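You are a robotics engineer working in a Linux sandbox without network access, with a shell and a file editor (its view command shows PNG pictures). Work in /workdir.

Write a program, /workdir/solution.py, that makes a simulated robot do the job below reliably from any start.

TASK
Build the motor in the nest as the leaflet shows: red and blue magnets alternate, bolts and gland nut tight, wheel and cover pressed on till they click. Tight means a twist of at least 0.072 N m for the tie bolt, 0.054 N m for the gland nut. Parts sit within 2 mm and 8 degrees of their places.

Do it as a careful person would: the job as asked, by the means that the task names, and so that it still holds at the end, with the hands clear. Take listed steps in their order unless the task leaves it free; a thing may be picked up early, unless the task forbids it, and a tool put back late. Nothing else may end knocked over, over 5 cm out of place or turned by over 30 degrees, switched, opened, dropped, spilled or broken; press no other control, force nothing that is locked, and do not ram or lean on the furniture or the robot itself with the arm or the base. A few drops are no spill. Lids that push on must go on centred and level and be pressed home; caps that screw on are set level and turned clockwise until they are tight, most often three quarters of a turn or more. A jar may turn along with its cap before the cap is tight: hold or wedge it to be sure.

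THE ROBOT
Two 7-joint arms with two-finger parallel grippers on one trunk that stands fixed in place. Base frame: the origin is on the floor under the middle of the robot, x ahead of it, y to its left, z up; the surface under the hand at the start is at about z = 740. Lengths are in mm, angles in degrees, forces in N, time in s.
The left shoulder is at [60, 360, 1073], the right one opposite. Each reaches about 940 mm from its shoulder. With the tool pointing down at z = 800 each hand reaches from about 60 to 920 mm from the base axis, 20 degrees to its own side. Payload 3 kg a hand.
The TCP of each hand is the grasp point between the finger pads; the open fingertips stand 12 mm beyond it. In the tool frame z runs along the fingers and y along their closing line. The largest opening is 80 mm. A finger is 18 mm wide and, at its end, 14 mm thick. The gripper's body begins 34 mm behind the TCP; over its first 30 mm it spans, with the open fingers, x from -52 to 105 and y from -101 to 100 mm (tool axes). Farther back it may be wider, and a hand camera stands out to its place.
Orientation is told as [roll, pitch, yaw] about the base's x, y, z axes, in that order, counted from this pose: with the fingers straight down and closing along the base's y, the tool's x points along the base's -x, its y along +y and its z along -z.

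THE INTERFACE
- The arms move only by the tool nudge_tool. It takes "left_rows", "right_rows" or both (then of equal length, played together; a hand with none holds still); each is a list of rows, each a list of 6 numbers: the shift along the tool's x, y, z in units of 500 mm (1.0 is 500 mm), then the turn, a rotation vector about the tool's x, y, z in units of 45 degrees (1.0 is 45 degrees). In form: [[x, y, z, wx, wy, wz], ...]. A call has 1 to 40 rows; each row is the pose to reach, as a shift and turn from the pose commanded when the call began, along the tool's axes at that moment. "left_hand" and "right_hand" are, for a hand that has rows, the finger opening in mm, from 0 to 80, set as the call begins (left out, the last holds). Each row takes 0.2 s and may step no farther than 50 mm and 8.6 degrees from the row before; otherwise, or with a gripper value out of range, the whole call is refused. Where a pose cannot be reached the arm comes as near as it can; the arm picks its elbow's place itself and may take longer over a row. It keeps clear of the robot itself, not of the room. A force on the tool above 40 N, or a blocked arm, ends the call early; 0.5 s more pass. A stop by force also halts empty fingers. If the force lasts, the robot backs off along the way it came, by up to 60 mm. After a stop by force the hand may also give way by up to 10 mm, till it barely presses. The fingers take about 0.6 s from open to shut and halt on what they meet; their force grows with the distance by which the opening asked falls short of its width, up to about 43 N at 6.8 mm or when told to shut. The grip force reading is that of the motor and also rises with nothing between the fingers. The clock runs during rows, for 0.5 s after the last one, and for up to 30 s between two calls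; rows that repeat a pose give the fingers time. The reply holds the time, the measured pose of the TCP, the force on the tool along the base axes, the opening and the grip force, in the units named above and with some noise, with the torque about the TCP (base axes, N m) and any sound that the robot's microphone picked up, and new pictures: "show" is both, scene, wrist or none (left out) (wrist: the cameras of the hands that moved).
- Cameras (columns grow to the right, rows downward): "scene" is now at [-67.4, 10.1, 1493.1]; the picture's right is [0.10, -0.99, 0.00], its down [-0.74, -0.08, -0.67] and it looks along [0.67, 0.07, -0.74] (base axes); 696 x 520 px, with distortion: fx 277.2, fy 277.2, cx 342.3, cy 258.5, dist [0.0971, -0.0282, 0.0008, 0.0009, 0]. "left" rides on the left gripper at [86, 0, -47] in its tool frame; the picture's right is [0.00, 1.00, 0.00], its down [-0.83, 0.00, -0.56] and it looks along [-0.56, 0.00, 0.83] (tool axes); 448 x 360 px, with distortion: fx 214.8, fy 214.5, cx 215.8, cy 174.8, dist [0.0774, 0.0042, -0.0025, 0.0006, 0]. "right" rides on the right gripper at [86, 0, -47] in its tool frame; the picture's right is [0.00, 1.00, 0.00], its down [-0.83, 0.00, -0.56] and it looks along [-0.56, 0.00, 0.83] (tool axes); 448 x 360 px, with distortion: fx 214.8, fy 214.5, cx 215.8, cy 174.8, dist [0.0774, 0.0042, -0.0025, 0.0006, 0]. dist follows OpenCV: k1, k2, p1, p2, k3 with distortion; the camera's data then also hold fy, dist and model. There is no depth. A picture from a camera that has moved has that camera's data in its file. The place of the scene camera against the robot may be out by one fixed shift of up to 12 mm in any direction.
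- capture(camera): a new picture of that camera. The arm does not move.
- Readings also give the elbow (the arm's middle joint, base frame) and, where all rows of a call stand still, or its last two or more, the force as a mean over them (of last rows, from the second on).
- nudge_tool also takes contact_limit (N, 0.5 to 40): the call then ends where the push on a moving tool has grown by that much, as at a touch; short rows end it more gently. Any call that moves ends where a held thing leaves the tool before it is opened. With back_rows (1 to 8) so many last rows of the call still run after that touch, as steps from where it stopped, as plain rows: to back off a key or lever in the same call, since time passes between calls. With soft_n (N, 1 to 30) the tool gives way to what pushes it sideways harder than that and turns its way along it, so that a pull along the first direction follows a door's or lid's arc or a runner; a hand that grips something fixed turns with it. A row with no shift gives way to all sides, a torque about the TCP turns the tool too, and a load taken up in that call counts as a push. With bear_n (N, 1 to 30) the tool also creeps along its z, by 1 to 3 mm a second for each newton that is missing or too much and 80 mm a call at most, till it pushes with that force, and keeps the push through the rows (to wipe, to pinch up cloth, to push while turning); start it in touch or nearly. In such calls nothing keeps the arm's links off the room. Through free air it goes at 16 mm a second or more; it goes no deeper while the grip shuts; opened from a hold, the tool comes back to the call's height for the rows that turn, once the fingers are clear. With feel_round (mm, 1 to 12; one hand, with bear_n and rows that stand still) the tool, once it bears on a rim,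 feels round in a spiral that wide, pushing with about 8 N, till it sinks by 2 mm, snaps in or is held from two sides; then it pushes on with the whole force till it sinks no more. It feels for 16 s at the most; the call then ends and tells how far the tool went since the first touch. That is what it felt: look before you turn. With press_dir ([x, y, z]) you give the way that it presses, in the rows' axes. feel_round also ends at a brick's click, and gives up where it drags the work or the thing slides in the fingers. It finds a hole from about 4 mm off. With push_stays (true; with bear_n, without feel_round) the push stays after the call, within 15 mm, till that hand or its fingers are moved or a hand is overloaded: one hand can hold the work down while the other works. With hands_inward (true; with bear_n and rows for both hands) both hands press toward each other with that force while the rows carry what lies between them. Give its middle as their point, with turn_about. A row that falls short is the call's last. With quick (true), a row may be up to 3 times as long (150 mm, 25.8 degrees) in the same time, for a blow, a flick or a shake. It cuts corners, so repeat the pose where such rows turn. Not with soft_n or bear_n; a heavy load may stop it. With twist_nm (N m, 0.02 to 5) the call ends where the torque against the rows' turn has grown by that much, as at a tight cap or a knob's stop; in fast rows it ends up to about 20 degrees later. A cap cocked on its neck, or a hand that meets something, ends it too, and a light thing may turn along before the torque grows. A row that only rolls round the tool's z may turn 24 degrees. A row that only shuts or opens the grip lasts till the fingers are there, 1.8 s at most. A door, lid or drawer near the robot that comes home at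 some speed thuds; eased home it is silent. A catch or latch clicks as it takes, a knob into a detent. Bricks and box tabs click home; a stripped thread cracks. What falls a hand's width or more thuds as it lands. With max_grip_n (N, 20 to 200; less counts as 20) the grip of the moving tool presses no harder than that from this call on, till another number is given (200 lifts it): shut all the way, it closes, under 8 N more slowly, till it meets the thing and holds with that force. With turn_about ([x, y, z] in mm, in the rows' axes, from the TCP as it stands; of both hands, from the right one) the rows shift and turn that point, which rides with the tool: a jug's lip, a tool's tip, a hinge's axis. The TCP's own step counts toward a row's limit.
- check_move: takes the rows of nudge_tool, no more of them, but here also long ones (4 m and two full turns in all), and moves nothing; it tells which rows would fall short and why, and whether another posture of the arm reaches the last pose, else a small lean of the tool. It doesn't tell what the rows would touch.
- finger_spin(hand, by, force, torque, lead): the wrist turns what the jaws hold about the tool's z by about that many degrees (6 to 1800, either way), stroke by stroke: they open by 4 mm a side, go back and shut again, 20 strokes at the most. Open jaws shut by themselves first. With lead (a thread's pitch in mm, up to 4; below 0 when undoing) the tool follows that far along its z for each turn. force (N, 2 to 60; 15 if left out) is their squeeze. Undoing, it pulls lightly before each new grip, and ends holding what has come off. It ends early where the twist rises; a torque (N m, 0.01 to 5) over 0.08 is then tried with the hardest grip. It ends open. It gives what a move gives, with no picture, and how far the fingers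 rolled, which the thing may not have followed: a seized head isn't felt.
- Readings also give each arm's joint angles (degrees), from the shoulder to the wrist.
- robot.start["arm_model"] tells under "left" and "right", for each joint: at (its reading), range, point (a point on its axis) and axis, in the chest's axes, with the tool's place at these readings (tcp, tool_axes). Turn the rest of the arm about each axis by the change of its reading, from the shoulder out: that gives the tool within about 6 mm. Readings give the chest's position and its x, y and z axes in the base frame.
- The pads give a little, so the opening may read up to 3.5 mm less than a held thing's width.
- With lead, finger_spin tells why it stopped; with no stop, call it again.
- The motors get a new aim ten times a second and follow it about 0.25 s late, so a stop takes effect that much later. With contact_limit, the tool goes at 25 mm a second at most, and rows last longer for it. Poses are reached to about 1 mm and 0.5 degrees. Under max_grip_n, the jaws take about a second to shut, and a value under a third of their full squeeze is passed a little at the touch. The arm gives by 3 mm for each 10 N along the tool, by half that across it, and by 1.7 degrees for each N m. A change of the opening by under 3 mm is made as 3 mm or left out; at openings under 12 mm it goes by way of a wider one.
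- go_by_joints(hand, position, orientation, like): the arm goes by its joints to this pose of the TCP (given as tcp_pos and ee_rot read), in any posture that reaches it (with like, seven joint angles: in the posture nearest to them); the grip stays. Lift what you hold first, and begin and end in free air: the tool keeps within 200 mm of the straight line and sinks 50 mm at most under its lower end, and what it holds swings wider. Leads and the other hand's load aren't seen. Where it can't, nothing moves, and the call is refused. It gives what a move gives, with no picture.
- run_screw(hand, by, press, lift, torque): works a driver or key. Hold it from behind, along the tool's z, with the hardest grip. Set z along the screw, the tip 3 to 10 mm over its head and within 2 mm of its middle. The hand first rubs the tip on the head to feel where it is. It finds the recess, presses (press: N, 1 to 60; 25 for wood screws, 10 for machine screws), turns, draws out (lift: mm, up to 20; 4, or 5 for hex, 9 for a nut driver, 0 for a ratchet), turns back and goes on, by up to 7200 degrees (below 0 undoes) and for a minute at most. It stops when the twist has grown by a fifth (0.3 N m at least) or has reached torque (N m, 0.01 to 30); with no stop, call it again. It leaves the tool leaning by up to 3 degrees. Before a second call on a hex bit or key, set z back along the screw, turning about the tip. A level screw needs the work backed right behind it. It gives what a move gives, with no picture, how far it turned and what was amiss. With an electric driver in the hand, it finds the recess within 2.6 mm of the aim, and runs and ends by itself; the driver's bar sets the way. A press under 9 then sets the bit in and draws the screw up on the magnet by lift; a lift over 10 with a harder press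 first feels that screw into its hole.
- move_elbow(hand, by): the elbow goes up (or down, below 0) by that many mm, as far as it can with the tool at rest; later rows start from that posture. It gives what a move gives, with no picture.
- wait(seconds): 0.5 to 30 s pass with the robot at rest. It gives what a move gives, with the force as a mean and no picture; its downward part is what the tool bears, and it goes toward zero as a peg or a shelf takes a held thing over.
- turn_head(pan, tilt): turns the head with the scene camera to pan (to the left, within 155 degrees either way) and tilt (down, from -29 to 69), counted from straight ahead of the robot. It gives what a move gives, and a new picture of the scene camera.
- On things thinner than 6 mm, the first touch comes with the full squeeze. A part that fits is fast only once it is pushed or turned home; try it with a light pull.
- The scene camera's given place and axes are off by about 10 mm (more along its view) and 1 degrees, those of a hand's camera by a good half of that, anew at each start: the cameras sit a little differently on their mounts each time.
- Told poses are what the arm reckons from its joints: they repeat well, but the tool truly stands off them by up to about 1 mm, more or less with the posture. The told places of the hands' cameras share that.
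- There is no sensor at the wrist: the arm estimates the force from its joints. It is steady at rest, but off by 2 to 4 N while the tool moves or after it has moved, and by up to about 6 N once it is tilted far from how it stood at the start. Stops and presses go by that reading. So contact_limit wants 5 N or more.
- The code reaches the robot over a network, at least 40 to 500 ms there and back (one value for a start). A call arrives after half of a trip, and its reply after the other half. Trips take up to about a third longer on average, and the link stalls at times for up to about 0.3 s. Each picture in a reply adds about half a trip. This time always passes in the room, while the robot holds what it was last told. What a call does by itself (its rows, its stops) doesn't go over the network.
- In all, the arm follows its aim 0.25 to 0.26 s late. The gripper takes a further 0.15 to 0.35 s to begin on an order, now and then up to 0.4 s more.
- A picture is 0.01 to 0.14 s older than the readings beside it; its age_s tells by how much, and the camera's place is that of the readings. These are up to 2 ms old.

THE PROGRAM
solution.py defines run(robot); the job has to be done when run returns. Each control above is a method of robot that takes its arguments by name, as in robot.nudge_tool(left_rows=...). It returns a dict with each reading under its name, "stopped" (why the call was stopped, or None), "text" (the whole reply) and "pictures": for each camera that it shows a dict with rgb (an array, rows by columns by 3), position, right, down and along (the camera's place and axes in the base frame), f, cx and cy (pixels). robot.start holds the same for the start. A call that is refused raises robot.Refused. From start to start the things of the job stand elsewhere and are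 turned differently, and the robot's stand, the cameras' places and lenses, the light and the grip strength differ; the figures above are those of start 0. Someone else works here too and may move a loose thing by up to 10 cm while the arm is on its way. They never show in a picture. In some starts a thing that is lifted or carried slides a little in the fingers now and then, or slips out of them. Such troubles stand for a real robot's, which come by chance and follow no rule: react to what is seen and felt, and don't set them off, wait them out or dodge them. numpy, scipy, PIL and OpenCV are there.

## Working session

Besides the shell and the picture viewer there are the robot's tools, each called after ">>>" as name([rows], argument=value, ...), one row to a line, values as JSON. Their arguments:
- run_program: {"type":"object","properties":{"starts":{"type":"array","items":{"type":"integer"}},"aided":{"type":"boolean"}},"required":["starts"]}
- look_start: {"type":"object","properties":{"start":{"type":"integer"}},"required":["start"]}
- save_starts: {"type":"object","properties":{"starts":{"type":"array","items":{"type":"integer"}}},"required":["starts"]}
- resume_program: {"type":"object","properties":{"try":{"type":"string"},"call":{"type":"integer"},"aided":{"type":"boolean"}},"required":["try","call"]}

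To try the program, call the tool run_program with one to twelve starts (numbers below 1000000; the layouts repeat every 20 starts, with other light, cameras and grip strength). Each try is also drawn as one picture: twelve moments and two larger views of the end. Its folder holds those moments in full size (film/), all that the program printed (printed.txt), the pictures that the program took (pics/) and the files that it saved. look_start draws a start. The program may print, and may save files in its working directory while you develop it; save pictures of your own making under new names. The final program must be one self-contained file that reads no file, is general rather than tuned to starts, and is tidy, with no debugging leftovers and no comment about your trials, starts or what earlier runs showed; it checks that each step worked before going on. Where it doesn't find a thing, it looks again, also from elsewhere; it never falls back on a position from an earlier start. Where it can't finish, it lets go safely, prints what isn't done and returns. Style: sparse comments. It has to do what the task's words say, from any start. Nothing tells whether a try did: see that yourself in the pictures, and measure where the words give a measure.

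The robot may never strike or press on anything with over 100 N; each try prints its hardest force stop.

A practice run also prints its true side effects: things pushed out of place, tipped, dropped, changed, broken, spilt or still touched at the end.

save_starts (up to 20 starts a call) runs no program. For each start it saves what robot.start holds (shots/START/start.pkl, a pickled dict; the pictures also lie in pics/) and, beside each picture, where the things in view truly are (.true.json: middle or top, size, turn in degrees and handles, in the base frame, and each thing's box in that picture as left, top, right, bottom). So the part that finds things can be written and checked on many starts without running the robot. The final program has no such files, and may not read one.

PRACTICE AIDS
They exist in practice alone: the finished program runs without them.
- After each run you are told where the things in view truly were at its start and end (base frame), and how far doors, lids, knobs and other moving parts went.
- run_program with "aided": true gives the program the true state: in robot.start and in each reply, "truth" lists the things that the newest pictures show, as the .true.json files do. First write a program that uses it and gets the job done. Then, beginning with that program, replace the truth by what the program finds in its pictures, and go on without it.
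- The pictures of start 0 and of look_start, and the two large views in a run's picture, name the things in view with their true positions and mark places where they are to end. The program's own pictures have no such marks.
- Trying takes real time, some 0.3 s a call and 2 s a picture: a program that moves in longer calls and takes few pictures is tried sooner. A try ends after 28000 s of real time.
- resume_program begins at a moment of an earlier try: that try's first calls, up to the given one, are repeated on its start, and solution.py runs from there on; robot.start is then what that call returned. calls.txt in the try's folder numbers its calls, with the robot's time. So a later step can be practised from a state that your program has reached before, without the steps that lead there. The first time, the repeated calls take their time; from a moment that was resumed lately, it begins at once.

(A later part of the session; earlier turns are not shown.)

View /tmp/a.png

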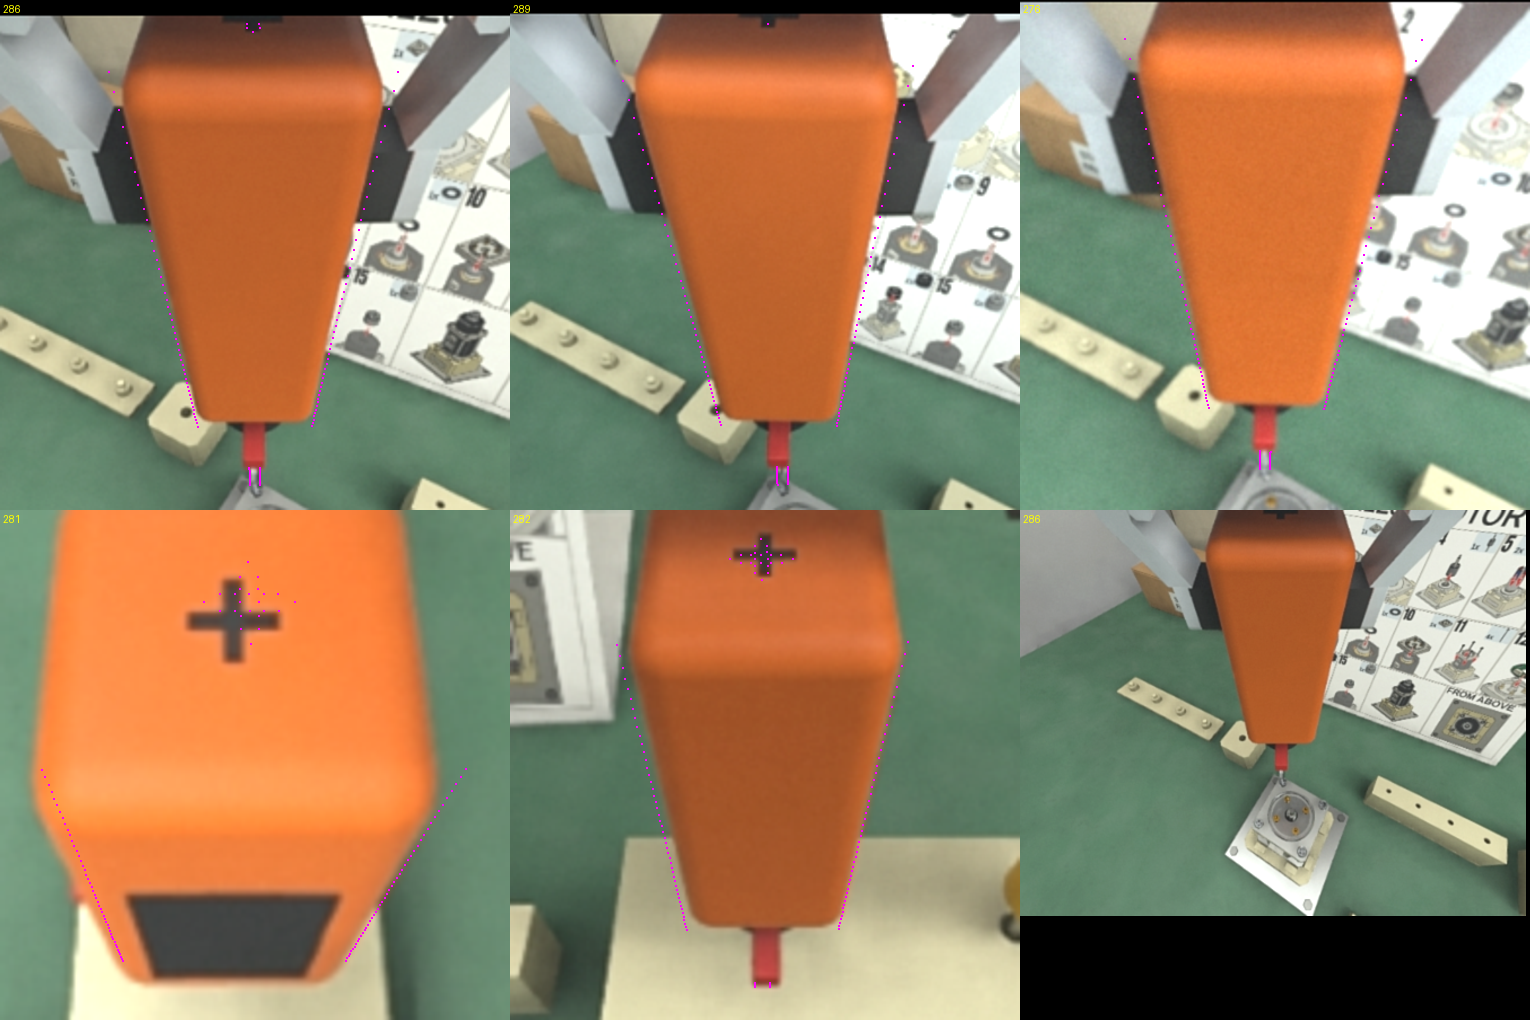

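```bash
cd /workdir/dev; wc -l v*.py; cat v1_geom.py v2_parts.py
```

```text
  443 v1_geom.py
  123 v2_parts.py
  260 v3_arm.py
  151 v4_bench.py
  332 v5_sight.py
  191 v6_plans.py
  176 v7_hands.py
  225 v8_job.py
 1901 total
"""Builds the brushless motor in its nest, following the leaflet's steps."""
import functools
import itertools

import cv2
import numpy as np
from scipy import ndimage
from scipy.optimize import least_squares, linear_sum_assignment
from scipy.spatial.transform import Rotation


# ---------------------------------------------------------------- poses

def pose(x=0.0, y=0.0, z=0.0, yaw=0.0, roll=0.0, pitch=0.0):
    T = np.eye(4)
    T[:3, :3] = Rotation.from_euler("xyz", [roll, pitch, yaw], degrees=True).as_matrix()
    T[:3, 3] = x, y, z
    return T


def twist(v):
    """Pose from a shift and a rotation vector in degrees."""
    T = np.eye(4)
    T[:3, :3] = Rotation.from_rotvec(v[3:6], degrees=True).as_matrix()
    T[:3, 3] = v[:3]
    return T


def untwist(T):
    return np.r_[T[:3, 3], Rotation.from_matrix(T[:3, :3]).as_rotvec(degrees=True)]


def inv(T):
    out = np.eye(4)
    out[:3, :3] = T[:3, :3].T
    out[:3, 3] = -T[:3, :3].T @ T[:3, 3]
    return out


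def apply(T, points):
    return np.asarray(points, float) @ T[:3, :3].T + T[:3, 3]


def shifted(T, x=0.0, y=0.0, z=0.0):
    out = T.copy()
    out[:3, 3] += x, y, z
    return out


def wrap(angle, period=360.0):
    return (angle + period / 2) % period - period / 2


def unit(v):
    return v / (np.linalg.norm(v, axis=-1, keepdims=True) + 1e-9)


def spread(poses, points):
    """The points as each of the poses carries them."""
    poses = np.asarray(poses)
    return points @ poses[:, :3, :3].transpose(0, 2, 1) + poses[:, None, :3, 3]


def about(point, turn):
    """A turn (rotation vector, degrees) about a point."""
    return twist(np.r_[point, turn]) @ pose(*-np.asarray(point))


def yaw_of(T):
    return np.degrees(np.arctan2(T[..., 1, 0] - T[..., 0, 1], T[..., 0, 0] + T[..., 1, 1]))


def tilt_of(T):
    return np.degrees(np.arccos(np.clip(T[..., 2, 2], -1, 1)))


def apart(A, B):
    return float(np.hypot(*(A[:2, 3] - B[:2, 3])))


DOWN = np.diag([-1.0, 1.0, -1.0, 1.0])
UP = np.array([0.0, 0.0, 1.0])


# ---------------------------------------------------------------- shapes

class Disc:
    def __init__(self, r, x=0.0, y=0.0):
        self.r, self.c = r, np.array([x, y], float)
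        a = np.arange(20) * np.pi / 10
        self.p = self.c + r * np.c_[np.cos(a), np.sin(a)]

    def outside(self, q):
        return np.hypot(q[..., 0] - self.c[0], q[..., 1] - self.c[1]) - self.r

    def rim(self, step):
        n = 4 * max(3, int(np.pi * self.r / step / 2))
        a = (np.arange(n) + 0.5) * 2 * np.pi / n
        out = np.c_[np.cos(a), np.sin(a)]
        return self.c + self.r * out, out

    def sides(self, eye):
        d = eye[:2] - self.c
        if np.hypot(*d) < 1.2 * self.r:
            return np.zeros((0, 2)), np.zeros((0, 2))
        a = np.arctan2(d[1], d[0]) + np.arccos(self.r / np.hypot(*d)) * np.array([-1, 1])
        out = np.c_[np.cos(a), np.sin(a)]
        return self.c + self.r * out, out


class Poly:
    """Convex outline, corners given anticlockwise."""

    def __init__(self, corners):
        self.p = np.array(corners, float)
        self.d = np.roll(self.p, -1, 0) - self.p
        self.n = np.c_[self.d[:, 1], -self.d[:, 0]] / np.linalg.norm(self.d, axis=1)[:, None]
        self.h = (self.n * self.p).sum(1)
        self.c = self.p.mean(0)
        self.r = np.linalg.norm(self.p - self.c, axis=1).max()

    def outside(self, q):
        return (q[..., :2] @ self.n.T - self.h).max(-1)

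    def rim(self, step):
        points, out = [], []
        for p, d, n in zip(self.p, self.d, self.n):
            length = np.hypot(*d)
            k = max(1, int((length - 1.5) / step))
            along = 0.5 + (np.arange(k) - (k - 1) / 2) * step / length
            points.append(p + along[:, None] * d)
            out.append(np.tile(n, (k, 1)))
        return np.vstack(points), np.vstack(out)

    def sides(self, eye):
        front = self.n @ eye[:2] > self.h
        edge = front != np.roll(front, 1)
        out = self.n + np.roll(self.n, 1, 0)
        return self.p[edge], (out / np.linalg.norm(out, axis=1)[:, None])[edge]


def box(a, b, x=0.0, y=0.0, cut=0.0):
    """Rectangle of half sizes a, b, its corners cut by that much."""
    if not cut:
        return Poly([(x + a, y - b), (x + a, y + b), (x - a, y + b), (x - a, y - b)])
    quarter = [(a, b - cut), (a - cut, b)]
    half = quarter + [(-u, v) for u, v in quarter[::-1]]
    return Poly(np.array(half + [(-u, -v) for u, v in half]) + (x, y))


def hull(points):
    return Poly(cv2.convexHull(np.round(points[:, :2], 1).astype(np.float32))[:, 0])


class Slab:
    """An upright prism. show: its edges worth matching (top, sides, bottom, holes' rims above and under)."""

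    def __init__(self, outline, z0, z1, show="", holes=()):
        self.outline, self.z0, self.z1, self.show = outline, z0, z1, show
        self.holes = [h if isinstance(h, tuple) else (h, z0 - 1, z1 + 1) for h in holes]
        self.points = np.array([(x, y, z) for z in (z0, z1) for x, y in outline.p])

    def distance(self, q):
        return np.maximum(self.outline.outside(q), np.maximum(self.z0 - q[..., 2], q[..., 2] - self.z1))

    def hides(self, points, eye, grow):
        ray = eye - points + 1e-6
        offset, flat = points[:, :2] - self.outline.c, (ray[:, :2] ** 2).sum(1)
        middle = -(offset * ray[:, :2]).sum(1) / flat
        half = np.sqrt(np.maximum(middle ** 2 - ((offset ** 2).sum(1) - (self.outline.r + grow) ** 2) / flat, 0))
        levels = (np.array([self.z0 + 0.1, self.z1 - 0.1]) - points[:, 2:]) / ray[:, 2:]
        near = np.maximum(np.maximum(levels.min(1), middle - half), 0.003)
        far = np.minimum(np.minimum(levels.max(1), middle + half), 1.0)
        hidden = far > near
        if hidden.any():
            t = near[hidden, None] + (far - near)[hidden, None] * np.linspace(0.01, 0.99, 11)
            q = points[hidden, None] + t[..., None] * ray[hidden, None]
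            inside = self.outline.outside(q) < grow
            for hole, low, high in self.holes:
                inside &= ~((hole.outside(q) < -grow) & (q[..., 2] >= low) & (q[..., 2] <= high))
            hidden[hidden] = inside.any(1)
        return hidden


class Shape:
    """A thing made of slabs, with further marks (outline, z) on its faces."""

    def __init__(self, *slabs, marks=(), step=1.2):
        self.slabs, self.step = slabs, step
        rims = list(marks)
        for s in slabs:
            rims += [(s.outline, z) for key, z in (("t", s.z1), ("b", s.z0)) if key in s.show]
            rims += [(h[0], z) for key, z in (("h", s.z1), ("u", s.z0)) if key in s.show for h in s.holes
                     if h[1] < z < h[2]]
        self.rims = []
        for outline, z in rims:
            p, out = outline.rim(step)
            zero = np.zeros(len(p))
            self.rims.append((np.c_[p, zero + z], np.c_[-out[:, 1], out[:, 0], zero], np.c_[out, zero]))
        self.points = np.vstack([s.points for s in slabs])
        self.height = self.points[:, 2].max()
        self.middle = (self.points.min(0) + self.points.max(0)) / 2
        self.radius = np.linalg.norm(self.points - self.middle, axis=1).max()

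    def distance(self, q):
        return np.min([s.distance(q) for s in self.slabs], 0)

    @functools.lru_cache(None)
    def skin(self, step):
        """Points on the surface, about that far apart."""
        points = []
        for s in self.slabs:
            rim = s.outline.rim(step)[0]
            rim = np.vstack([rim, s.outline.p]) if isinstance(s.outline, Poly) else rim
            face = lattice(s.outline.r, step)[:, :2] + s.outline.c
            face = face[s.outline.outside(face) < -1]
            points += [(*p, z) for z in np.linspace(s.z0, s.z1, int((s.z1 - s.z0) / step) + 2) for p in rim]
            points += [(*p, z) for z in (s.z0, s.z1) for p in face]
        points = np.array(points)
        return points[self.distance(points) > -0.5]

    def hides(self, points, eye, grow):
        return np.any([s.hides(points, eye, grow) for s in self.slabs], 0)

    def edges(self, eye):
        """Points, tangents, outward normals and curve numbers of the edges seen from eye."""
        curves = list(self.rims)
        for s in self.slabs:
            if "s" in s.show:
                p, out = s.outline.sides(eye)
                z = np.arange(s.z0 + 1, s.z1 - 0.5, 1.5 * self.step)
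                n = len(p) * len(z)
                curves.append((np.c_[np.repeat(p, len(z), 0), np.tile(z, len(p))], np.tile([0, 0, 1.0], (n, 1)),
                               np.c_[np.repeat(out, len(z), 0), np.zeros(n)]))
        ids = np.concatenate([np.full(len(c[0]), i) for i, c in enumerate(curves)])
        P, T, N = (np.vstack([c[k] for c in curves]) for k in range(3))
        seen = ~self.hides(P, eye, -0.25)
        return P[seen], T[seen], N[seen], ids[seen]


# ---------------------------------------------------------------- pictures

class View:
    """One picture; told is the camera's pose as reported, camera the corrected one."""

    def __init__(self, picture, fix=np.eye(4), shift=0.0):
        self.rgb = picture["rgb"]
        self.image = self.rgb.astype(np.float32)
        self.f = np.array([picture["f"], picture.get("fy", picture["f"])])
        self.c = np.array([picture["cx"], picture["cy"]])
        self.dist = np.array(picture.get("dist", np.zeros(5)), float)
        self.told = np.eye(4)
        axes = np.array([picture["right"], picture["down"], picture["along"]]).T
        self.told[:3, :3] = Rotation.from_matrix(axes).as_matrix()
        self.told[:3, 3] = np.add(picture["position"], shift)
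        self.camera, self.blockers = self.told @ fix, []
        self.size = np.array(self.rgb.shape[1::-1])
        self._fields = {}
        grey = self.image.mean(2)
        soft = np.log(cv2.GaussianBlur(self.image, (0, 0), 0.7) + 4)
        self.tint = soft[..., ::2] - soft[..., 1:2]
        self.noise = max(0.4, 1.48 * np.median(np.abs(cv2.Laplacian(grey, cv2.CV_32F))) / 3.0)

    def correct(self, fix, shift):
        self.told = shifted(self.told, *shift)
        self.camera, self.blockers = self.told @ fix, [(shape, shifted(T, *shift)) for shape, T in self.blockers]

    def pixels(self, q):
        """Pixels of points given in the camera's frame."""
        depth = np.maximum(q[..., 2], 1e-3)
        x, y = np.clip(q[..., 0] / depth, -1.9, 1.9), np.clip(q[..., 1] / depth, -1.9, 1.9)
        k1, k2, p1, p2, k3 = self.dist
        r2 = np.minimum(x * x + y * y, 2.6)
        g = 1 + r2 * (k1 + r2 * (k2 + r2 * k3))
        return np.stack([x * g + 2 * p1 * x * y + p2 * (r2 + 2 * x * x),
                         y * g + p1 * (r2 + 2 * y * y) + 2 * p2 * x * y], -1) * self.f + self.c

    def project(self, points):
        return self.pixels(apply(inv(self.camera), points))

    def colours(self, points, others, image):
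        """What the image holds at those of the points that show."""
        uv = self.project(points)
        return sample(image, uv[self.within(uv) & unhidden(points, self.camera[:3, 3], (*others, *self.blockers))])

    def on_level(self, uv, z):
        K = np.array([[self.f[0], 0, self.c[0]], [0, self.f[1], self.c[1]], [0, 0, 1]])
        n = cv2.undistortPoints(np.asarray(uv, float).reshape(-1, 1, 2), K, self.dist).reshape(-1, 2)
        rays = np.c_[n, np.ones(len(n))] @ self.camera[:3, :3].T
        return self.camera[:3, 3] + rays * (z - self.camera[2, 3]) / np.minimum(rays[:, 2:], -1e-3)

    def within(self, uv, border=3):
        return ((uv >= border) & (uv <= self.size - 1 - border)).all(-1)

    def outline(self, things, grow=0):
        """Mask of the pixels that these (shape, pose) cover, grown by that many pixels."""
        mask = np.zeros(self.rgb.shape[:2], np.uint8)
        for shape, T in things:
            for slab in shape.slabs:
                q = apply(inv(self.camera) @ T, np.vstack([slab.points, (slab.points + np.roll(slab.points, 1, 0)) / 2]))
                if (q[:, 2] > 5).sum() > 2:
                    uv = np.round(8 * self.pixels(q[q[:, 2] > 5])).astype(np.int32)
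                    cv2.fillConvexPoly(mask, cv2.convexHull(uv), 1, shift=3)
        brush = np.ones((2 * abs(grow) + 1,) * 2, np.uint8)
        return (cv2.dilate if grow > 0 else cv2.erode)(mask, brush) > 0

    def field(self, blur):
        """Edge strength by direction, as a vector at twice the edge's angle, of length below 1."""
        if blur not in self._fields:
            soft = cv2.GaussianBlur(self.image, (0, 0), blur)
            gx, gy = (cv2.Sobel(soft, cv2.CV_32F, *d, ksize=3) / 8 for d in ((1, 0), (0, 1)))
            xx, yy, xy = (gx * gx).mean(2), (gy * gy).mean(2), (gx * gy).mean(2)
            level = (0.03 * soft.mean(2) + 1.0) / np.hypot(blur, 1.0) + 0.7 * self.noise / blur ** 2
            self._fields[blur] = np.dstack([xx - yy, 2 * xy]) / (xx + yy + level ** 2)[..., None]
        return self._fields[blur]


def sample(image, uv):
    n = uv.size // 2
    flat = np.zeros((n // 256 + 1, 256, 2), np.float32)
    flat.reshape(-1, 2)[:n] = uv.reshape(-1, 2)
    out = cv2.remap(image, flat, None, cv2.INTER_LINEAR, borderMode=cv2.BORDER_REPLICATE)
    return out.reshape(-1, *image.shape[2:])[:n].reshape(uv.shape[:-1] + image.shape[2:])


def unhidden(points, eye, things):
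    """Which points none of the things (shape, pose) hides from the eye."""
    seen = np.ones(len(points), bool)
    for shape, T in things:
        back = inv(T)
        q, e = apply(back, points), apply(back, eye)
        near = np.linalg.norm(np.cross(shape.middle - e, unit(q - e)), axis=1) < shape.radius + 1
        if near.any():
            seen[near] &= ~shape.hides(q[near], e, 0.6)
    return seen


def visible_edges(view, shape, Q, others):
    """The edges that show with the shape at Q (camera frame): points, outward normals, curves, pixels, pixel normals."""
    P, T, N, ids = shape.edges(inv(Q)[:3, 3])
    uv = view.pixels(apply(Q, P))
    d = view.pixels(apply(Q, P + 0.1 * T)) - uv
    n = np.c_[d[:, 1], -d[:, 0]] / (np.linalg.norm(d, axis=1)[:, None] + 1e-9)
    keep = view.within(uv) & unhidden(apply(view.camera @ Q, P), view.camera[:3, 3], (*others, *view.blockers))
    return P[keep], N[keep], ids[keep], uv[keep], n[keep]


def nearest_edges(view, uv, n, window):
    """Offset along n to the best edge within the window, and a weight from its contrast."""
    steps = np.arange(-window - 1.5, window + 1.51, 0.5)
    t = np.c_[-n[:, 1], n[:, 0]]
    line = uv[:, None] + steps[None, :, None] * n[:, None]
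    profile = sum(sample(view.image, line + k * t[:, None]) for k in (-1.2, -0.4, 0.4, 1.2)) / 4
    slope = (profile[:, 4:] + 2 * profile[:, 3:-1] - 2 * profile[:, 1:-3] - profile[:, :-4]) / 4
    g = np.sqrt((slope ** 2).mean(2))
    at = steps[3:-3]
    mid = g[:, 1:-1]
    peaks = np.where((mid >= g[:, :-2]) & (mid >= g[:, 2:]), mid, 0)
    k = (np.sqrt(peaks) * np.exp(-0.5 * (at / (0.7 * window)) ** 2)).argmax(1)
    i = np.arange(len(k))
    a, b, c = g[i, k], g[i, k + 1], g[i, k + 2]
    offset = at[k] + 0.25 * (a - c) / np.minimum(a - 2 * b + c, -1e-6)
    level = 0.035 * profile.mean((1, 2)) + 0.8 * view.noise + 0.5
    strength = peaks[i, k] ** 2
    return np.clip(offset, -window - 1, window + 1), strength / (strength + level ** 2)


class Fit:
    def __init__(self, x, score, count):
        self.x, self.score, self.count, self.pose = x, score, count, None


def refine(views, shape, place, x0, sigma, others=(), windows=(4, 3, 2, 1.5, 1.5), start=None, slack=0.3):
    """Fits the numbers x, where place(x, view) is the shape's pose in the camera's frame, to the pictures' edges.

    x0 and sigma are the prior; each curve may also grow or shrink by about slack mm."""
    x0, sigma = np.array(x0, float), np.array(sigma, float)
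    x = x0.copy() if start is None else np.array(start, float)
    m, curves = len(x), len(shape.rims) + len(shape.slabs)
    grown = np.zeros(curves)
    prior = np.r_[1 / sigma ** 2, np.full(curves, 1 / slack ** 2)]
    for window in windows:
        rows = []
        for view in views:
            Q = place(x, view)
            P, N, ids, _, n = visible_edges(view, shape, Q, others)
            if len(P) < 4:
                continue
            P = P + N * grown[ids, None]
            uv = view.pixels(apply(Q, P))
            J = np.zeros((len(P), m + curves))
            for k in range(m):
                moved = view.pixels(apply(place(x + 0.01 * np.eye(m)[k], view), P))
                J[:, k] = ((moved - uv) * n).sum(1) / 0.01
            J[np.arange(len(P)), m + ids] = ((view.pixels(apply(Q, P + 0.01 * N)) - uv) * n).sum(1) / 0.01
            rows.append((J, *nearest_edges(view, uv, n, window)))
        if not rows:
            return Fit(x, 0.0, 0)
        J, r, w = (np.concatenate(c) for c in zip(*rows))
        step = np.zeros(m + curves)
        for scale in (0.6, 0.4, 0.3):
            weight = w / (1 + ((r - J @ step) / (scale * window)) ** 2) ** 2
            H = J.T @ (J * weight[:, None]) + np.diag(prior)
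            step = np.linalg.solve(H, J.T @ (weight * r) - prior * np.r_[x - x0, grown])
        x, grown = x + step[:m], grown + step[m:]
    score = float(np.mean(w * np.exp(-0.5 * ((r - J @ step) / 0.7) ** 2)))
    return Fit(x, score, len(r))


def lattice(span, step, heights=(0.0,)):
    g = np.arange(-int(span / step), int(span / step) + 1) * step
    return np.array([(x, y, z) for x in g for y in g for z in heights], float)


def scan(views, shape, poses, shifts, others=(), blur=1.2, most=140):
    """For each pose the shift at which the shape's edges match the pictures best: [(score, pose)], best first."""
    found = []
    for T in poses:
        total, weight = 0.0, 1e-6
        for view in views:
            back = inv(view.camera)
            P, _, _, _, n = visible_edges(view, shape, back @ T, others)
            if len(P) < 12:
                continue
            pick = np.linspace(0, len(P) - 1, min(most, len(P))).astype(int)
            uv = view.pixels(apply(back @ T, P[pick])[None] + (shifts @ back[:3, :3].T)[:, None])
            along = np.c_[n[pick, 0] ** 2 - n[pick, 1] ** 2, 2 * n[pick, 0] * n[pick, 1]]
            total = total + len(P) * ((sample(view.field(blur), uv) * along).sum(-1) * view.within(uv, 1)).mean(1)
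            weight += len(P)
        found.append((float(np.max(total) / weight), shifted(T, *shifts[np.argmax(total)])))
    return sorted(found, key=lambda f: -f[0])


def settle(views, shape, T, sigma, others=(), **options):
    """The shape's pose near T as the pictures show it; sigma is the doubt in shift and turn about its middle."""
    middle = apply(T, shape.middle)

    def moved(x):
        return shifted(about(middle, x[3:]) @ T, *x[:3])

    fit = refine(views, shape, lambda x, view: inv(view.camera) @ moved(x), np.zeros(6), sigma, others, **options)
    fit.pose = moved(fit.x)
    return fit


# ---------------------------------------------------------------- the kit (mm; z = 0 is a thing's underside)

def corners(d):
    return [(d, d), (-d, d), (-d, -d), (d, -d)]


BOLT_HOLES = corners(23.5)
SLOTS = [(11.8, 0.0), (0.0, 11.8), (-11.8, 0.0), (0.0, -11.8)]

NEST = Shape(Slab(box(61, 61), 0, 6, "t"),
             Slab(box(42.5, 42.5, cut=6), 6, 40, "ts", [(Disc(19.5), 36.2, 41), Disc(5.3)]),
             *(Slab(box(*((4.6, 6.5, s * 35, t * 20.7) if k else (6.5, 4.6, t * 20.7, s * 35))), 40, 45)
               for k in (0, 1) for s in (-1, 1) for t in (-1, 1)),
             marks=[(Disc(19.5), 40), (Disc(5.3), 36.2)], step=2.0)
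FLANGE = Shape(Slab(box(30, 30, cut=3), 3, 10, "ts", [(Disc(13.2), 6, 11), Disc(7)]),
               Slab(Disc(24.7), 10, 13.5, "", [Disc(13.6)]), Slab(Disc(19), 0, 3, "", [Disc(7)]),
               marks=[(Disc(14.2), 13.5), (Disc(7.1), 6), (Disc(24), 13.7), *((Disc(2.2, *c), 10) for c in BOLT_HOLES)])
SHIELD = Shape(Slab(box(30, 30, cut=3), 0, 12.3, "ts", [Disc(6)]),
               Slab(Disc(23.9), 12.3, 16.2, "th", [Disc(21.6)]),
               *(Slab(Disc(2.6, *c), 12.3, 17) for c in corners(11.3)),
               *(Slab(Disc(1.3, *c), 17, 23.5) for c in corners(11.3)),
               marks=[(Disc(6), 12.5), *((Disc(2.55, *c), 12.3) for c in BOLT_HOLES)])
ROTOR = Shape(Slab(Disc(4.8), 0, 40, "sb"), Slab(Disc(6.5), 40, 43), Slab(Disc(16.4), 43, 76.5, "tsb"),
              Slab(Disc(4.8), 76.5, 107, "ts"), Slab(Disc(2.9), 107, 115, "ts"), step=1.0,
              marks=[(Disc(16.4), 46.3), *((box(6.2, 2.2, x, y) if y else box(2.2, 6.2, x, y), 76.7) for x, y in SLOTS)])
STATOR = Shape(Slab(box(29.7, 29.7, cut=17), 0, 52, "tsbh", [Disc(24.8)]), Slab(Disc(24.8), 4, 44, "", [Disc(17.5)]),
               Slab(box(2, 8, -32), 30, 42), step=1.6)
BEARING = Shape(Slab(Disc(12.9), 0.3, 7.9, "tb", [Disc(5)]), marks=[(Disc(10.7), 7.9), (Disc(7.1), 7.9), (Disc(4.95), 7.9)])
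RING = Shape(Slab(Disc(16), 0.3, 3, "tb"), Slab(Disc(8), 3, 7.8, "th", [Disc(4.9)]))
WASHER = Shape(Slab(Disc(12), 0, 1.4, "t", [Disc(5.3)]))
MAGNET = Shape(Slab(box(6, 2), 1.2, 28.4, "tsb"), Slab(box(5.2, 1.2), 0, 29.6, "tb"), step=0.7)
BOLT = Shape(Slab(Disc(2.15), 0.6, 66, "s"), Slab(Disc(4.4), 66, 70, "tsb"), step=0.7)
BOLT_HOLE = Shape(Slab(Disc(4), 62, 63, "h", [Disc(2.55)]), step=0.7)
BOARD = Shape(Slab(Disc(20.3), 0, 1.6, "t", [Disc(6.5)]), Slab(box(2.8, 6.2, -16), 1.6, 7.6, "t"),
              marks=[(Disc(3.1, *c), 1.6) for c in corners(11.3)])
WHEEL = Shape(Slab(Disc(12), 0, 9, "tsb"), Slab(Disc(6.5), 9, 10, "h", [Disc(3)]), step=1.0)
COVER = Shape(Slab(Disc(26.6), 0, 21.3, "tsb"), Slab(Disc(25), 21.3, 23), Slab(Disc(7.5), 23, 32, "th", [Disc(4.8)]),
              step=1.6)
NUT = Shape(Slab(Disc(11.8), 0, 11, "sb"), Slab(Disc(11), 11, 15, "th", [Disc(3.8)]), step=1.0)
DRIVER = Shape(Slab(Disc(3), 0, 85, "s"), Slab(Disc(13), 85, 109), Slab(box(4, 5, -24), 95, 109),
               Slab(box(21, 21, cut=3), 109, 221, "s"), step=1.6,
               marks=[(box(5, 1), 221), (box(1, 5), 221)])

# Fixtures in the nest's frame.
TRAY = Shape(Slab(box(22, 110, 80, 298), 0, 8, "t"),
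             *(Slab(Disc(r, 80, y), 8, z) for y in (211, 269, 327, 385) for r, z in ((8, 16.8), (4.4, 24))), step=4)
MAGNET_RACK = Shape(Slab(box(16, 72, -50, -170), 0, 16, "t"), step=4)
BOLT_RACK = Shape(Slab(box(14, 72, 105, -145), 0, 46, "t"), step=4)
TOOL_STAND = Shape(Slab(box(35, 95, 100, -350), 0, 70, "t"), step=4)
ROTOR_STAND = Shape(Slab(box(26, 26, 75, 125, cut=5), 0, 44, "th", [Disc(5.3, 75, 125)]), step=2)
BOARD_STAND = Shape(Slab(Disc(21, -35, -310), 0, 6), Slab(Disc(9, -35, -310), 6, 16.8))
FIXTURES = [NEST, TRAY, MAGNET_RACK, BOLT_RACK, TOOL_STAND, ROTOR_STAND, BOARD_STAND]
NEST_PLATE = Shape(NEST.slabs[0])
PROPS = Shape(Slab(Disc(4, 100, -395), 0, 100), Slab(Disc(17, 100, -395), 90, 198), Slab(box(100, 130, 395, 450), 0, 110), step=50)
WALLS = Shape(Slab(box(900, 50, 0, 705), 0, 900), Slab(box(50, 900, 525, 0), 0, 900), step=50)
LEAFLET = Shape(*(Slab(box(85 - 6.25 * k, 107, 82 + 6.25 * k, y), 0, 19.2 * (k + 1)) for k in range(13) for y in (-107, 107)),
                step=50)


class Hold:
    """Where the jaws can pinch a part: the width there, a point on its axis, how far the TCP stays short of that point,
    the turns of the jaws that suit (None: any) and how far they may sit off the middle. With placing, the part can go
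    into the motor from this hold."""

    def __init__(self, width, z, short=0.0, jaws=None, aside=0.0, placing=False, girth=0.0):
        self.width, self.z, self.short, self.jaws, self.aside, self.placing = width, z, short, jaws, aside, placing
        self.girth = max(girth, width)


class Part:
    """seat and home are poses in the nest's frame; the part looks the same after each period of turn (0: round) and,
    with flips, upside down. Over its seat it meets the motor at the height entry and may be let go below the height
    loose. It is aimed at the part named onto. plug: the middle of its white connector, and its period without that.
    press: the opening with which the fingertips can press it down."""

    def __init__(self, name, shape, seat, entry, loose, holds, period=0, flips=False, home=None, onto=None, plug=None,
                 press=None):
        self.name, self.shape, self.seat, self.entry, self.loose, self.holds = name, shape, seat, entry, loose, holds
        self.period, self.flips, self.home, self.onto, self.plug, self.press = period, flips, home, onto, plug, press
        self.flip, self.slender = pose(z=shape.height, roll=180), shape.height > 2 * holds[0].width
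        self.pose, self.lost, self.oriented, self.fitted, self.fast, self.colour = None, False, True, False, False, 0

    @property
    def middle(self):
        return apply(self.pose, self.shape.middle)


def kit():
    square, eight, wide, flat = (0, 90, 180, 270), range(0, 360, 45), (90, 270), (0, 180)

    def top(*numbers):
        return Hold(*numbers, placing=True)

    def bearing(name, z, entry, loose, short, y, onto):
        return Part(name, BEARING, pose(z=z), entry, loose, [top(25.6, 5.5, short)], 0, True, pose(80, y, 17), onto,
                    press=13 if onto else 0)

    parts = [
        Part("flange", FLANGE, pose(z=37), 6, 4.5, [top(60, 7, 7, square, 20)], 90),
        bearing("front bearing", 44, 7, 6.2, 9, 211, None),
        Part("rotor", ROTOR, pose(z=12), 40, 5, [top(9.6, 94), Hold(32.8, 56), Hold(9.6, 28)], 90),
        *(Part(f"magnet {i + 1}", MAGNET, None, 30, 18, [top(12, 27, 0, wide), Hold(12, 1, 0, wide), Hold(4, 1, 0, flat)],
               180, True, pose(-50, -116 - 36 * i, 4), "rotor") for i in range(4)),
        Part("balance ring", RING, pose(z=88.5), 38.5, 15, [top(32, 2, 5.5), top(16, 6, 9.8)], home=pose(80, 327, 17),
             onto="rotor", press=13),
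        Part("stator", STATOR, pose(z=47.5), 80, 3, [top(59.4, 49, 2, eight), Hold(59.4, 8, 6, eight)], 360,
             plug=((-32, 0, 39), 45)),
        bearing("rear bearing", 97, 30, 12, 6, 269, "rotor"),
        Part("washer", WASHER, pose(z=105), 22, 10, [top(24, 1.2, 6)], 0, True, pose(80, 385, 17), "rotor", press=13),
        Part("shield", SHIELD, pose(z=97.5), 30, 3, [top(60, 9, 6, square, 20)], 90),
        *(Part(f"bolt {i + 1}", BOLT, pose(*c, 47), 63, 24, [Hold(4.4, 56, placing=True, girth=8.8), Hold(4.4, 34), Hold(4.4, 12)],
               home=pose(105, -91 - 36 * i, 4), onto="shield") for i, c in enumerate(BOLT_HOLES)),
        Part("driver", DRIVER, pose(100, -305, 5), 65, 2, [top(42, 199, 0, square), Hold(42, 135, 0, square)], 360,
             home=pose(100, -305, 5)),
        Part("hall board", BOARD, pose(z=114.5), 12.5, 5, [top(40.6, 1.2, 7.5)], 360, home=pose(-35, -310, 17), onto="shield",
             plug=((-16, 0, 5), 90)),
        Part("wheel", WHEEL, pose(z=119), 8, 2.6, [top(24, 6.5, 6.5)], onto="rotor", press=0),
        Part("cover", COVER, pose(z=110), 20, 3.2, [top(53.2, 17, 2)], onto="shield", press=0),
        Part("gland nut", NUT, pose(z=137), 6, 4.6, [top(23.6, 10, 4)], onto="cover"),
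    ]
    return {p.name: p for p in parts}
```

```bash
cd /workdir/dev; cat v8_job.py
```

```text
# ---------------------------------------------------------------- the job

def spiral(k, step):
    return step * np.sqrt(k) * np.array([np.cos(2.4 * k), np.sin(2.4 * k)])


class Job(Hands):
    def holder(self, part):
        return next((arm for arm in self.arms if arm.part is part), None) or self.fetch(part)

    def lower(self, arm, T, entry):
        """Goes down to T, the part meeting the motor that far over it; returns how far above T the hand was stopped."""
        for _ in range(3):
            before = arm.force[2]
            stopped = arm.move(T, contact_limit=7, rest=2)
            height = arm.tool[2, 3] - T[2, 3]
            if not stopped or height < 1 or arm.force[2] - before > 3 or entry - 5 < height < entry + 1:
                break
        return height

    def insert(self, arm):
        """Brings the held part down into its place, as far as the fingers allow; returns that place."""
        part, misses = arm.part, 0
        for _ in range(6):
            (cost, *_), (goal, *_) = self.placements(arm, part, arm.grasp, arm.hold, arm.tool)
            if not np.isfinite(cost):
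                break
            before = arm.grasp
            view = self.look(arm, shifted(goal, z=part.entry + 9) @ arm.grasp)
            if not self.check_grasp(arm, view, misses > 0) and part.shape is not DRIVER:
                break
            if np.abs(untwist(inv(before) @ arm.grasp)).max() > 3:
                continue
            if part.shape is MAGNET and misses:
                rotor, turn = self.parts["rotor"], inv(self.goal(part)) @ goal
                self.follow(rotor, [view], [(MAGNET, arm.load)])
                goal = self.goal(part) @ turn
            if part.shape is BOLT:
                hole = settle([view], BOLT_HOLE, goal, (0.8, 0.8, 0.03, 0.03, 0.03, 0.03), [(BOLT, arm.load)], windows=(2.5, 2, 1.5))
                goal = hole.pose if hole.score > 0.5 else goal
            T = shifted(goal, *spiral(misses, 1.0)) @ arm.grasp
            drop = self.drop(part, [T], arm.hold)[0]
            arm.move(shifted(T, z=part.entry + 2), step=12, rest=2)
            height = drop + self.lower(arm, shifted(T, z=drop), part.entry - drop)
            if height > max(drop + 1.2, part.loose):
                arm.bear(8, 3, feel_round=3)
                height = arm.load[2, 3] - goal[2, 3]
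            if -3 < height < max(drop + 1.2, part.loose):
                return goal
            arm.move(shifted(arm.target, z=max(4, part.entry + 6 - height)), step=6)
            misses += 1
        if not (part.slender and self.hand_over(arm)):
            self.set_aside(arm)
        raise Trouble(f"the {part.name} did not go in")

    def press(self, arm, part, force):
        """Presses the part down with the fingertips."""
        poses = np.array([pose(*part.pose[:3, 3], yaw) @ DOWN for yaw in heading(arm.tool) + np.arange(0, 360, 30)])
        poses[:, 2, 3] += self.rise(spread(poses, fingers(part.press).skin(3)), 0, 0)
        T = poses[np.argmin(arm.strain(poses) + 0.02 * np.abs(arm.swing(poses) - arm.swing(arm.tool)))]
        arm.move(shifted(arm.target, z=max(0, T[2, 3] + 10 - arm.target[2, 3])), step=8)
        arm.move(shifted(T, z=10), gap=part.press, rest=4)
        arm.move(shifted(T, z=-1), step=2, contact_limit=6, rest=2)
        arm.bear(force, 6)
        height = arm.tool[2, 3] - T[2, 3]
        arm.move(shifted(arm.target, z=8), step=4)
        return height

    def inspect(self, arm, part):
        """Looks at the part from two sides and tells whether it sits in its place."""
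        goal, point = part.pose, self.face(part) + UP * 6
        first = self.viewpoint(arm, point, heading(arm.tool), 110, 30, *self.parts.values())
        views = [self.look(arm, first, 80),
                 self.look(arm, self.viewpoint(arm, point, self.sideways(arm, first), 110, 30, *self.parts.values()))]
        if part.onto:
            self.follow(self.parts[part.onto], views, self.around(point, self.parts[part.onto]))
        if part.shape is MAGNET:
            part.pose, part.lost = self.goal(part), not self.in_slot(part, views)
            return not part.lost
        others = self.around(point, part)
        seated = settle(views, part.shape, goal, (0.7, 0.7, 0.7, 1, 1, 3), others)
        tilts = [goal] + [about(part.middle, 9 * np.r_[way, 0]) @ goal for way in Disc(1).p[::3]]
        T = scan(views, part.shape, [shifted(T, z=z) for T in tilts for z in (4, 12)], lattice(3, 1.5, range(-3, 5)), others)[0][1]
        askew = settle(views, part.shape, T, (1.5, 1.5, 2, 5, 5, 3), others)
        self.verdict = seated, askew
        off = untwist(inv(goal) @ askew.pose)
        if askew.score > max(0.5, seated.score + 0.08) and askew.count > 30 and (off[2] > 2.5 or np.linalg.norm(off[3:5]) > 6):
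            part.pose = askew.pose
            return False
        part.lost = seated.score < 0.35
        if part.period:
            part.pose = shifted(seated.pose, z=goal[2, 3] - seated.pose[2, 3])
        if part.plug and not part.lost:
            self.orient(part, views)
        return not part.lost and abs(wrap(yaw_of(inv(goal) @ part.pose))) < 6.5

    def choose_slot(self, magnet):
        """Gives the magnet the next free slot of its colour: blue on the nest's x axis, red on its y axis."""
        views = self.look_round(self.face(magnet), 115, 1, magnet)
        magnet.lost = not self.confirm(magnet, views, 7)
        points = apply(magnet.pose, [(x, 0, z) for x in (-3, 0, 3) for z in range(3, 29, 2)])
        red = self.redness(views, points[unhidden(points, views[0].camera[:3, 3], self.around(points[0], magnet))])
        if magnet.lost or abs(red) < 0.25:
            raise Trouble(f"the {magnet.name} does not show its colour")
        taken = [p.seat[:2, 3] for p in self.parts.values() if p.fitted and p.shape is MAGNET]
        free = [s for s in range(int(red > 0), 4, 2) if not any(np.allclose(SLOTS[s], place) for place in taken)]
        if not free:
            raise Trouble(f"there is no slot left for the {magnet.name}")
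        magnet.seat, magnet.colour = pose(*SLOTS[free[0]], 59, 90 * (free[0] + 1)), np.sign(red)

    def in_place(self, part, high=2.0):
        """Whether the part has already come to its place, or no more than so high over it."""
        if part.lost:
            self.find(part)
        if part.pose is None or part.seat is None:
            return False
        offs = [inv(self.goal(part)) @ P for P in self.guises(part)]
        return any(apart(off, np.eye(4)) < 2.5 and off[2, 3] < high and tilt_of(off) < 6
                   and (not part.period or abs(wrap(yaw_of(off), part.period)) < 6.5) for off in offs)

    def bring(self, part):
        """Gets the part to its place, unless it is there, and returns the arm that is at work there."""
        if not self.in_place(part):
            if part.shape is MAGNET and part.pose is not None:
                self.choose_slot(part)
            arm = self.holder(part)
            clicks, goal = arm.clicks, self.insert(arm)
            if part.shape in (WHEEL, COVER) and arm.clicks == clicks:
                arm.bear(28, 8)
            part.fast = arm.clicks > clicks
            self.let_go(arm, goal)
            return arm
        arm = min(self.arms, key=lambda a: np.linalg.norm(a.shoulder - part.middle))
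        self.send_home(self.other(arm))
        self.travel(arm, pose(*self.face(part) + UP * 70, arm.bearing(part.pose)) @ DOWN)
        part.pose = self.goal(part)
        return arm

    def fit(self, part):
        arm = self.bring(part)
        proud = self.press(arm, part, 10) if part.press is not None else 0
        if not self.inspect(arm, part) or proud > 2.5:
            part.pose = shifted(self.goal(part), z=proud) if proud > 2.5 else part.pose
            raise Trouble(f"the {part.name} does not sit in its place")

    def click_on(self, part):
        arm = self.bring(part)
        clicks = arm.clicks
        proud = 0 if part.fast else self.press(arm, part, 30)
        part.fast |= arm.clicks > clicks
        if not self.inspect(arm, part) or not part.fast:
            part.pose = shifted(self.goal(part), z=max(2.5, proud)) if not (part.fast or part.lost) else part.pose
            raise Trouble(f"the {part.name} has not clicked home")

    def screw_on(self, nut):
        there = self.in_place(nut, nut.loose)
        arm = self.holder(nut)
        nut.pose, arm.part = self.goal(nut) if there else self.insert(arm), None
        for _ in range(4):
            nut.fast = "torque" in (arm.call("finger_spin", by=1200, force=15, torque=0.08, lead=1.25)["stopped"] or "")
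            if nut.fast:
                break
        if not self.inspect(arm, nut) or not nut.fast:
            raise Trouble("the gland nut is not tight")

    def tighten(self, bolt):
        arm, head = self.holder(self.parts["driver"]), apply(bolt.pose, (0, 0, 70))
        for attempt in range(7):
            tip = head + np.r_[spiral(attempt, 1.6), 6]
            yaws = [pose(*tip, yaw) for yaw in range(0, 360, 15)]
            P = min((arm.leaned(P @ arm.grasp, tip) @ inv(arm.grasp) for P in yaws),
                    key=lambda P: arm.strain(P @ arm.grasp) + 0.01 * abs(arm.swing(P @ arm.grasp) - arm.swing(arm.tool)))
            self.check_grasp(arm, self.look(arm, P @ arm.grasp))
            clicks = arm.clicks
            arm.call("run_screw", by=3600, press=10, lift=4)
            if arm.clicks > clicks:
                bolt.pose = shifted(bolt.pose, z=-3)
                return
        raise Trouble(f"the {bolt.name} is not tight")

    def put_back(self, tool):
        arm = self.holder(tool)
        self.let_go(arm, self.insert(arm))
        views = [self.look(arm, self.viewpoint(arm, self.face(tool), heading(arm.tool), 90, 40, tool), 80)]
        if not self.confirm(tool, views, 4):
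            tool.lost = True
            raise Trouble(f"the {tool.name} is not back in its stand")

    def steps(self):
        """The leaflet's steps: what to do, with which part, and the words for it."""
        parts = list(self.parts.values())
        first, (driver, board, wheel, cover, nut) = parts[:-5], parts[-5:]
        return ([(self.fit, part, "fitted") for part in first] + [(self.tighten, bolt, "tightened") for bolt in first[-4:]]
                + [(self.put_back, driver, "put back"), (self.fit, board, "fitted"), (self.click_on, wheel, "pressed on"),
                   (self.click_on, cover, "pressed on"), (self.screw_on, nut, "screwed on")])

    def persist(self, step, *arguments, tries=8):
        for _ in range(tries):
            try:
                step(*arguments)
                return True
            except (Trouble, self.robot.Refused) as trouble:
                print(trouble)
        return False

    def withdraw(self):
        for arm in self.arms:
            if arm.part is self.parts["driver"]:
                self.persist(self.put_back, arm.part, tries=1)
            if arm.part:
                self.set_aside(arm)
            self.send_home(arm)


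def run(robot):
    job = Job(robot)
    steps = job.steps()
    if job.persist(job.survey, tries=2):
        while steps and job.persist(*steps[0][:2]):
            steps.pop(0)[1].fitted = True
    if job.nest is not None:
        job.persist(job.withdraw, tries=3)
    print("not done: " + ", ".join(f"{part.name} {done}" for _, part, done in steps) if steps else "the motor is built")
```

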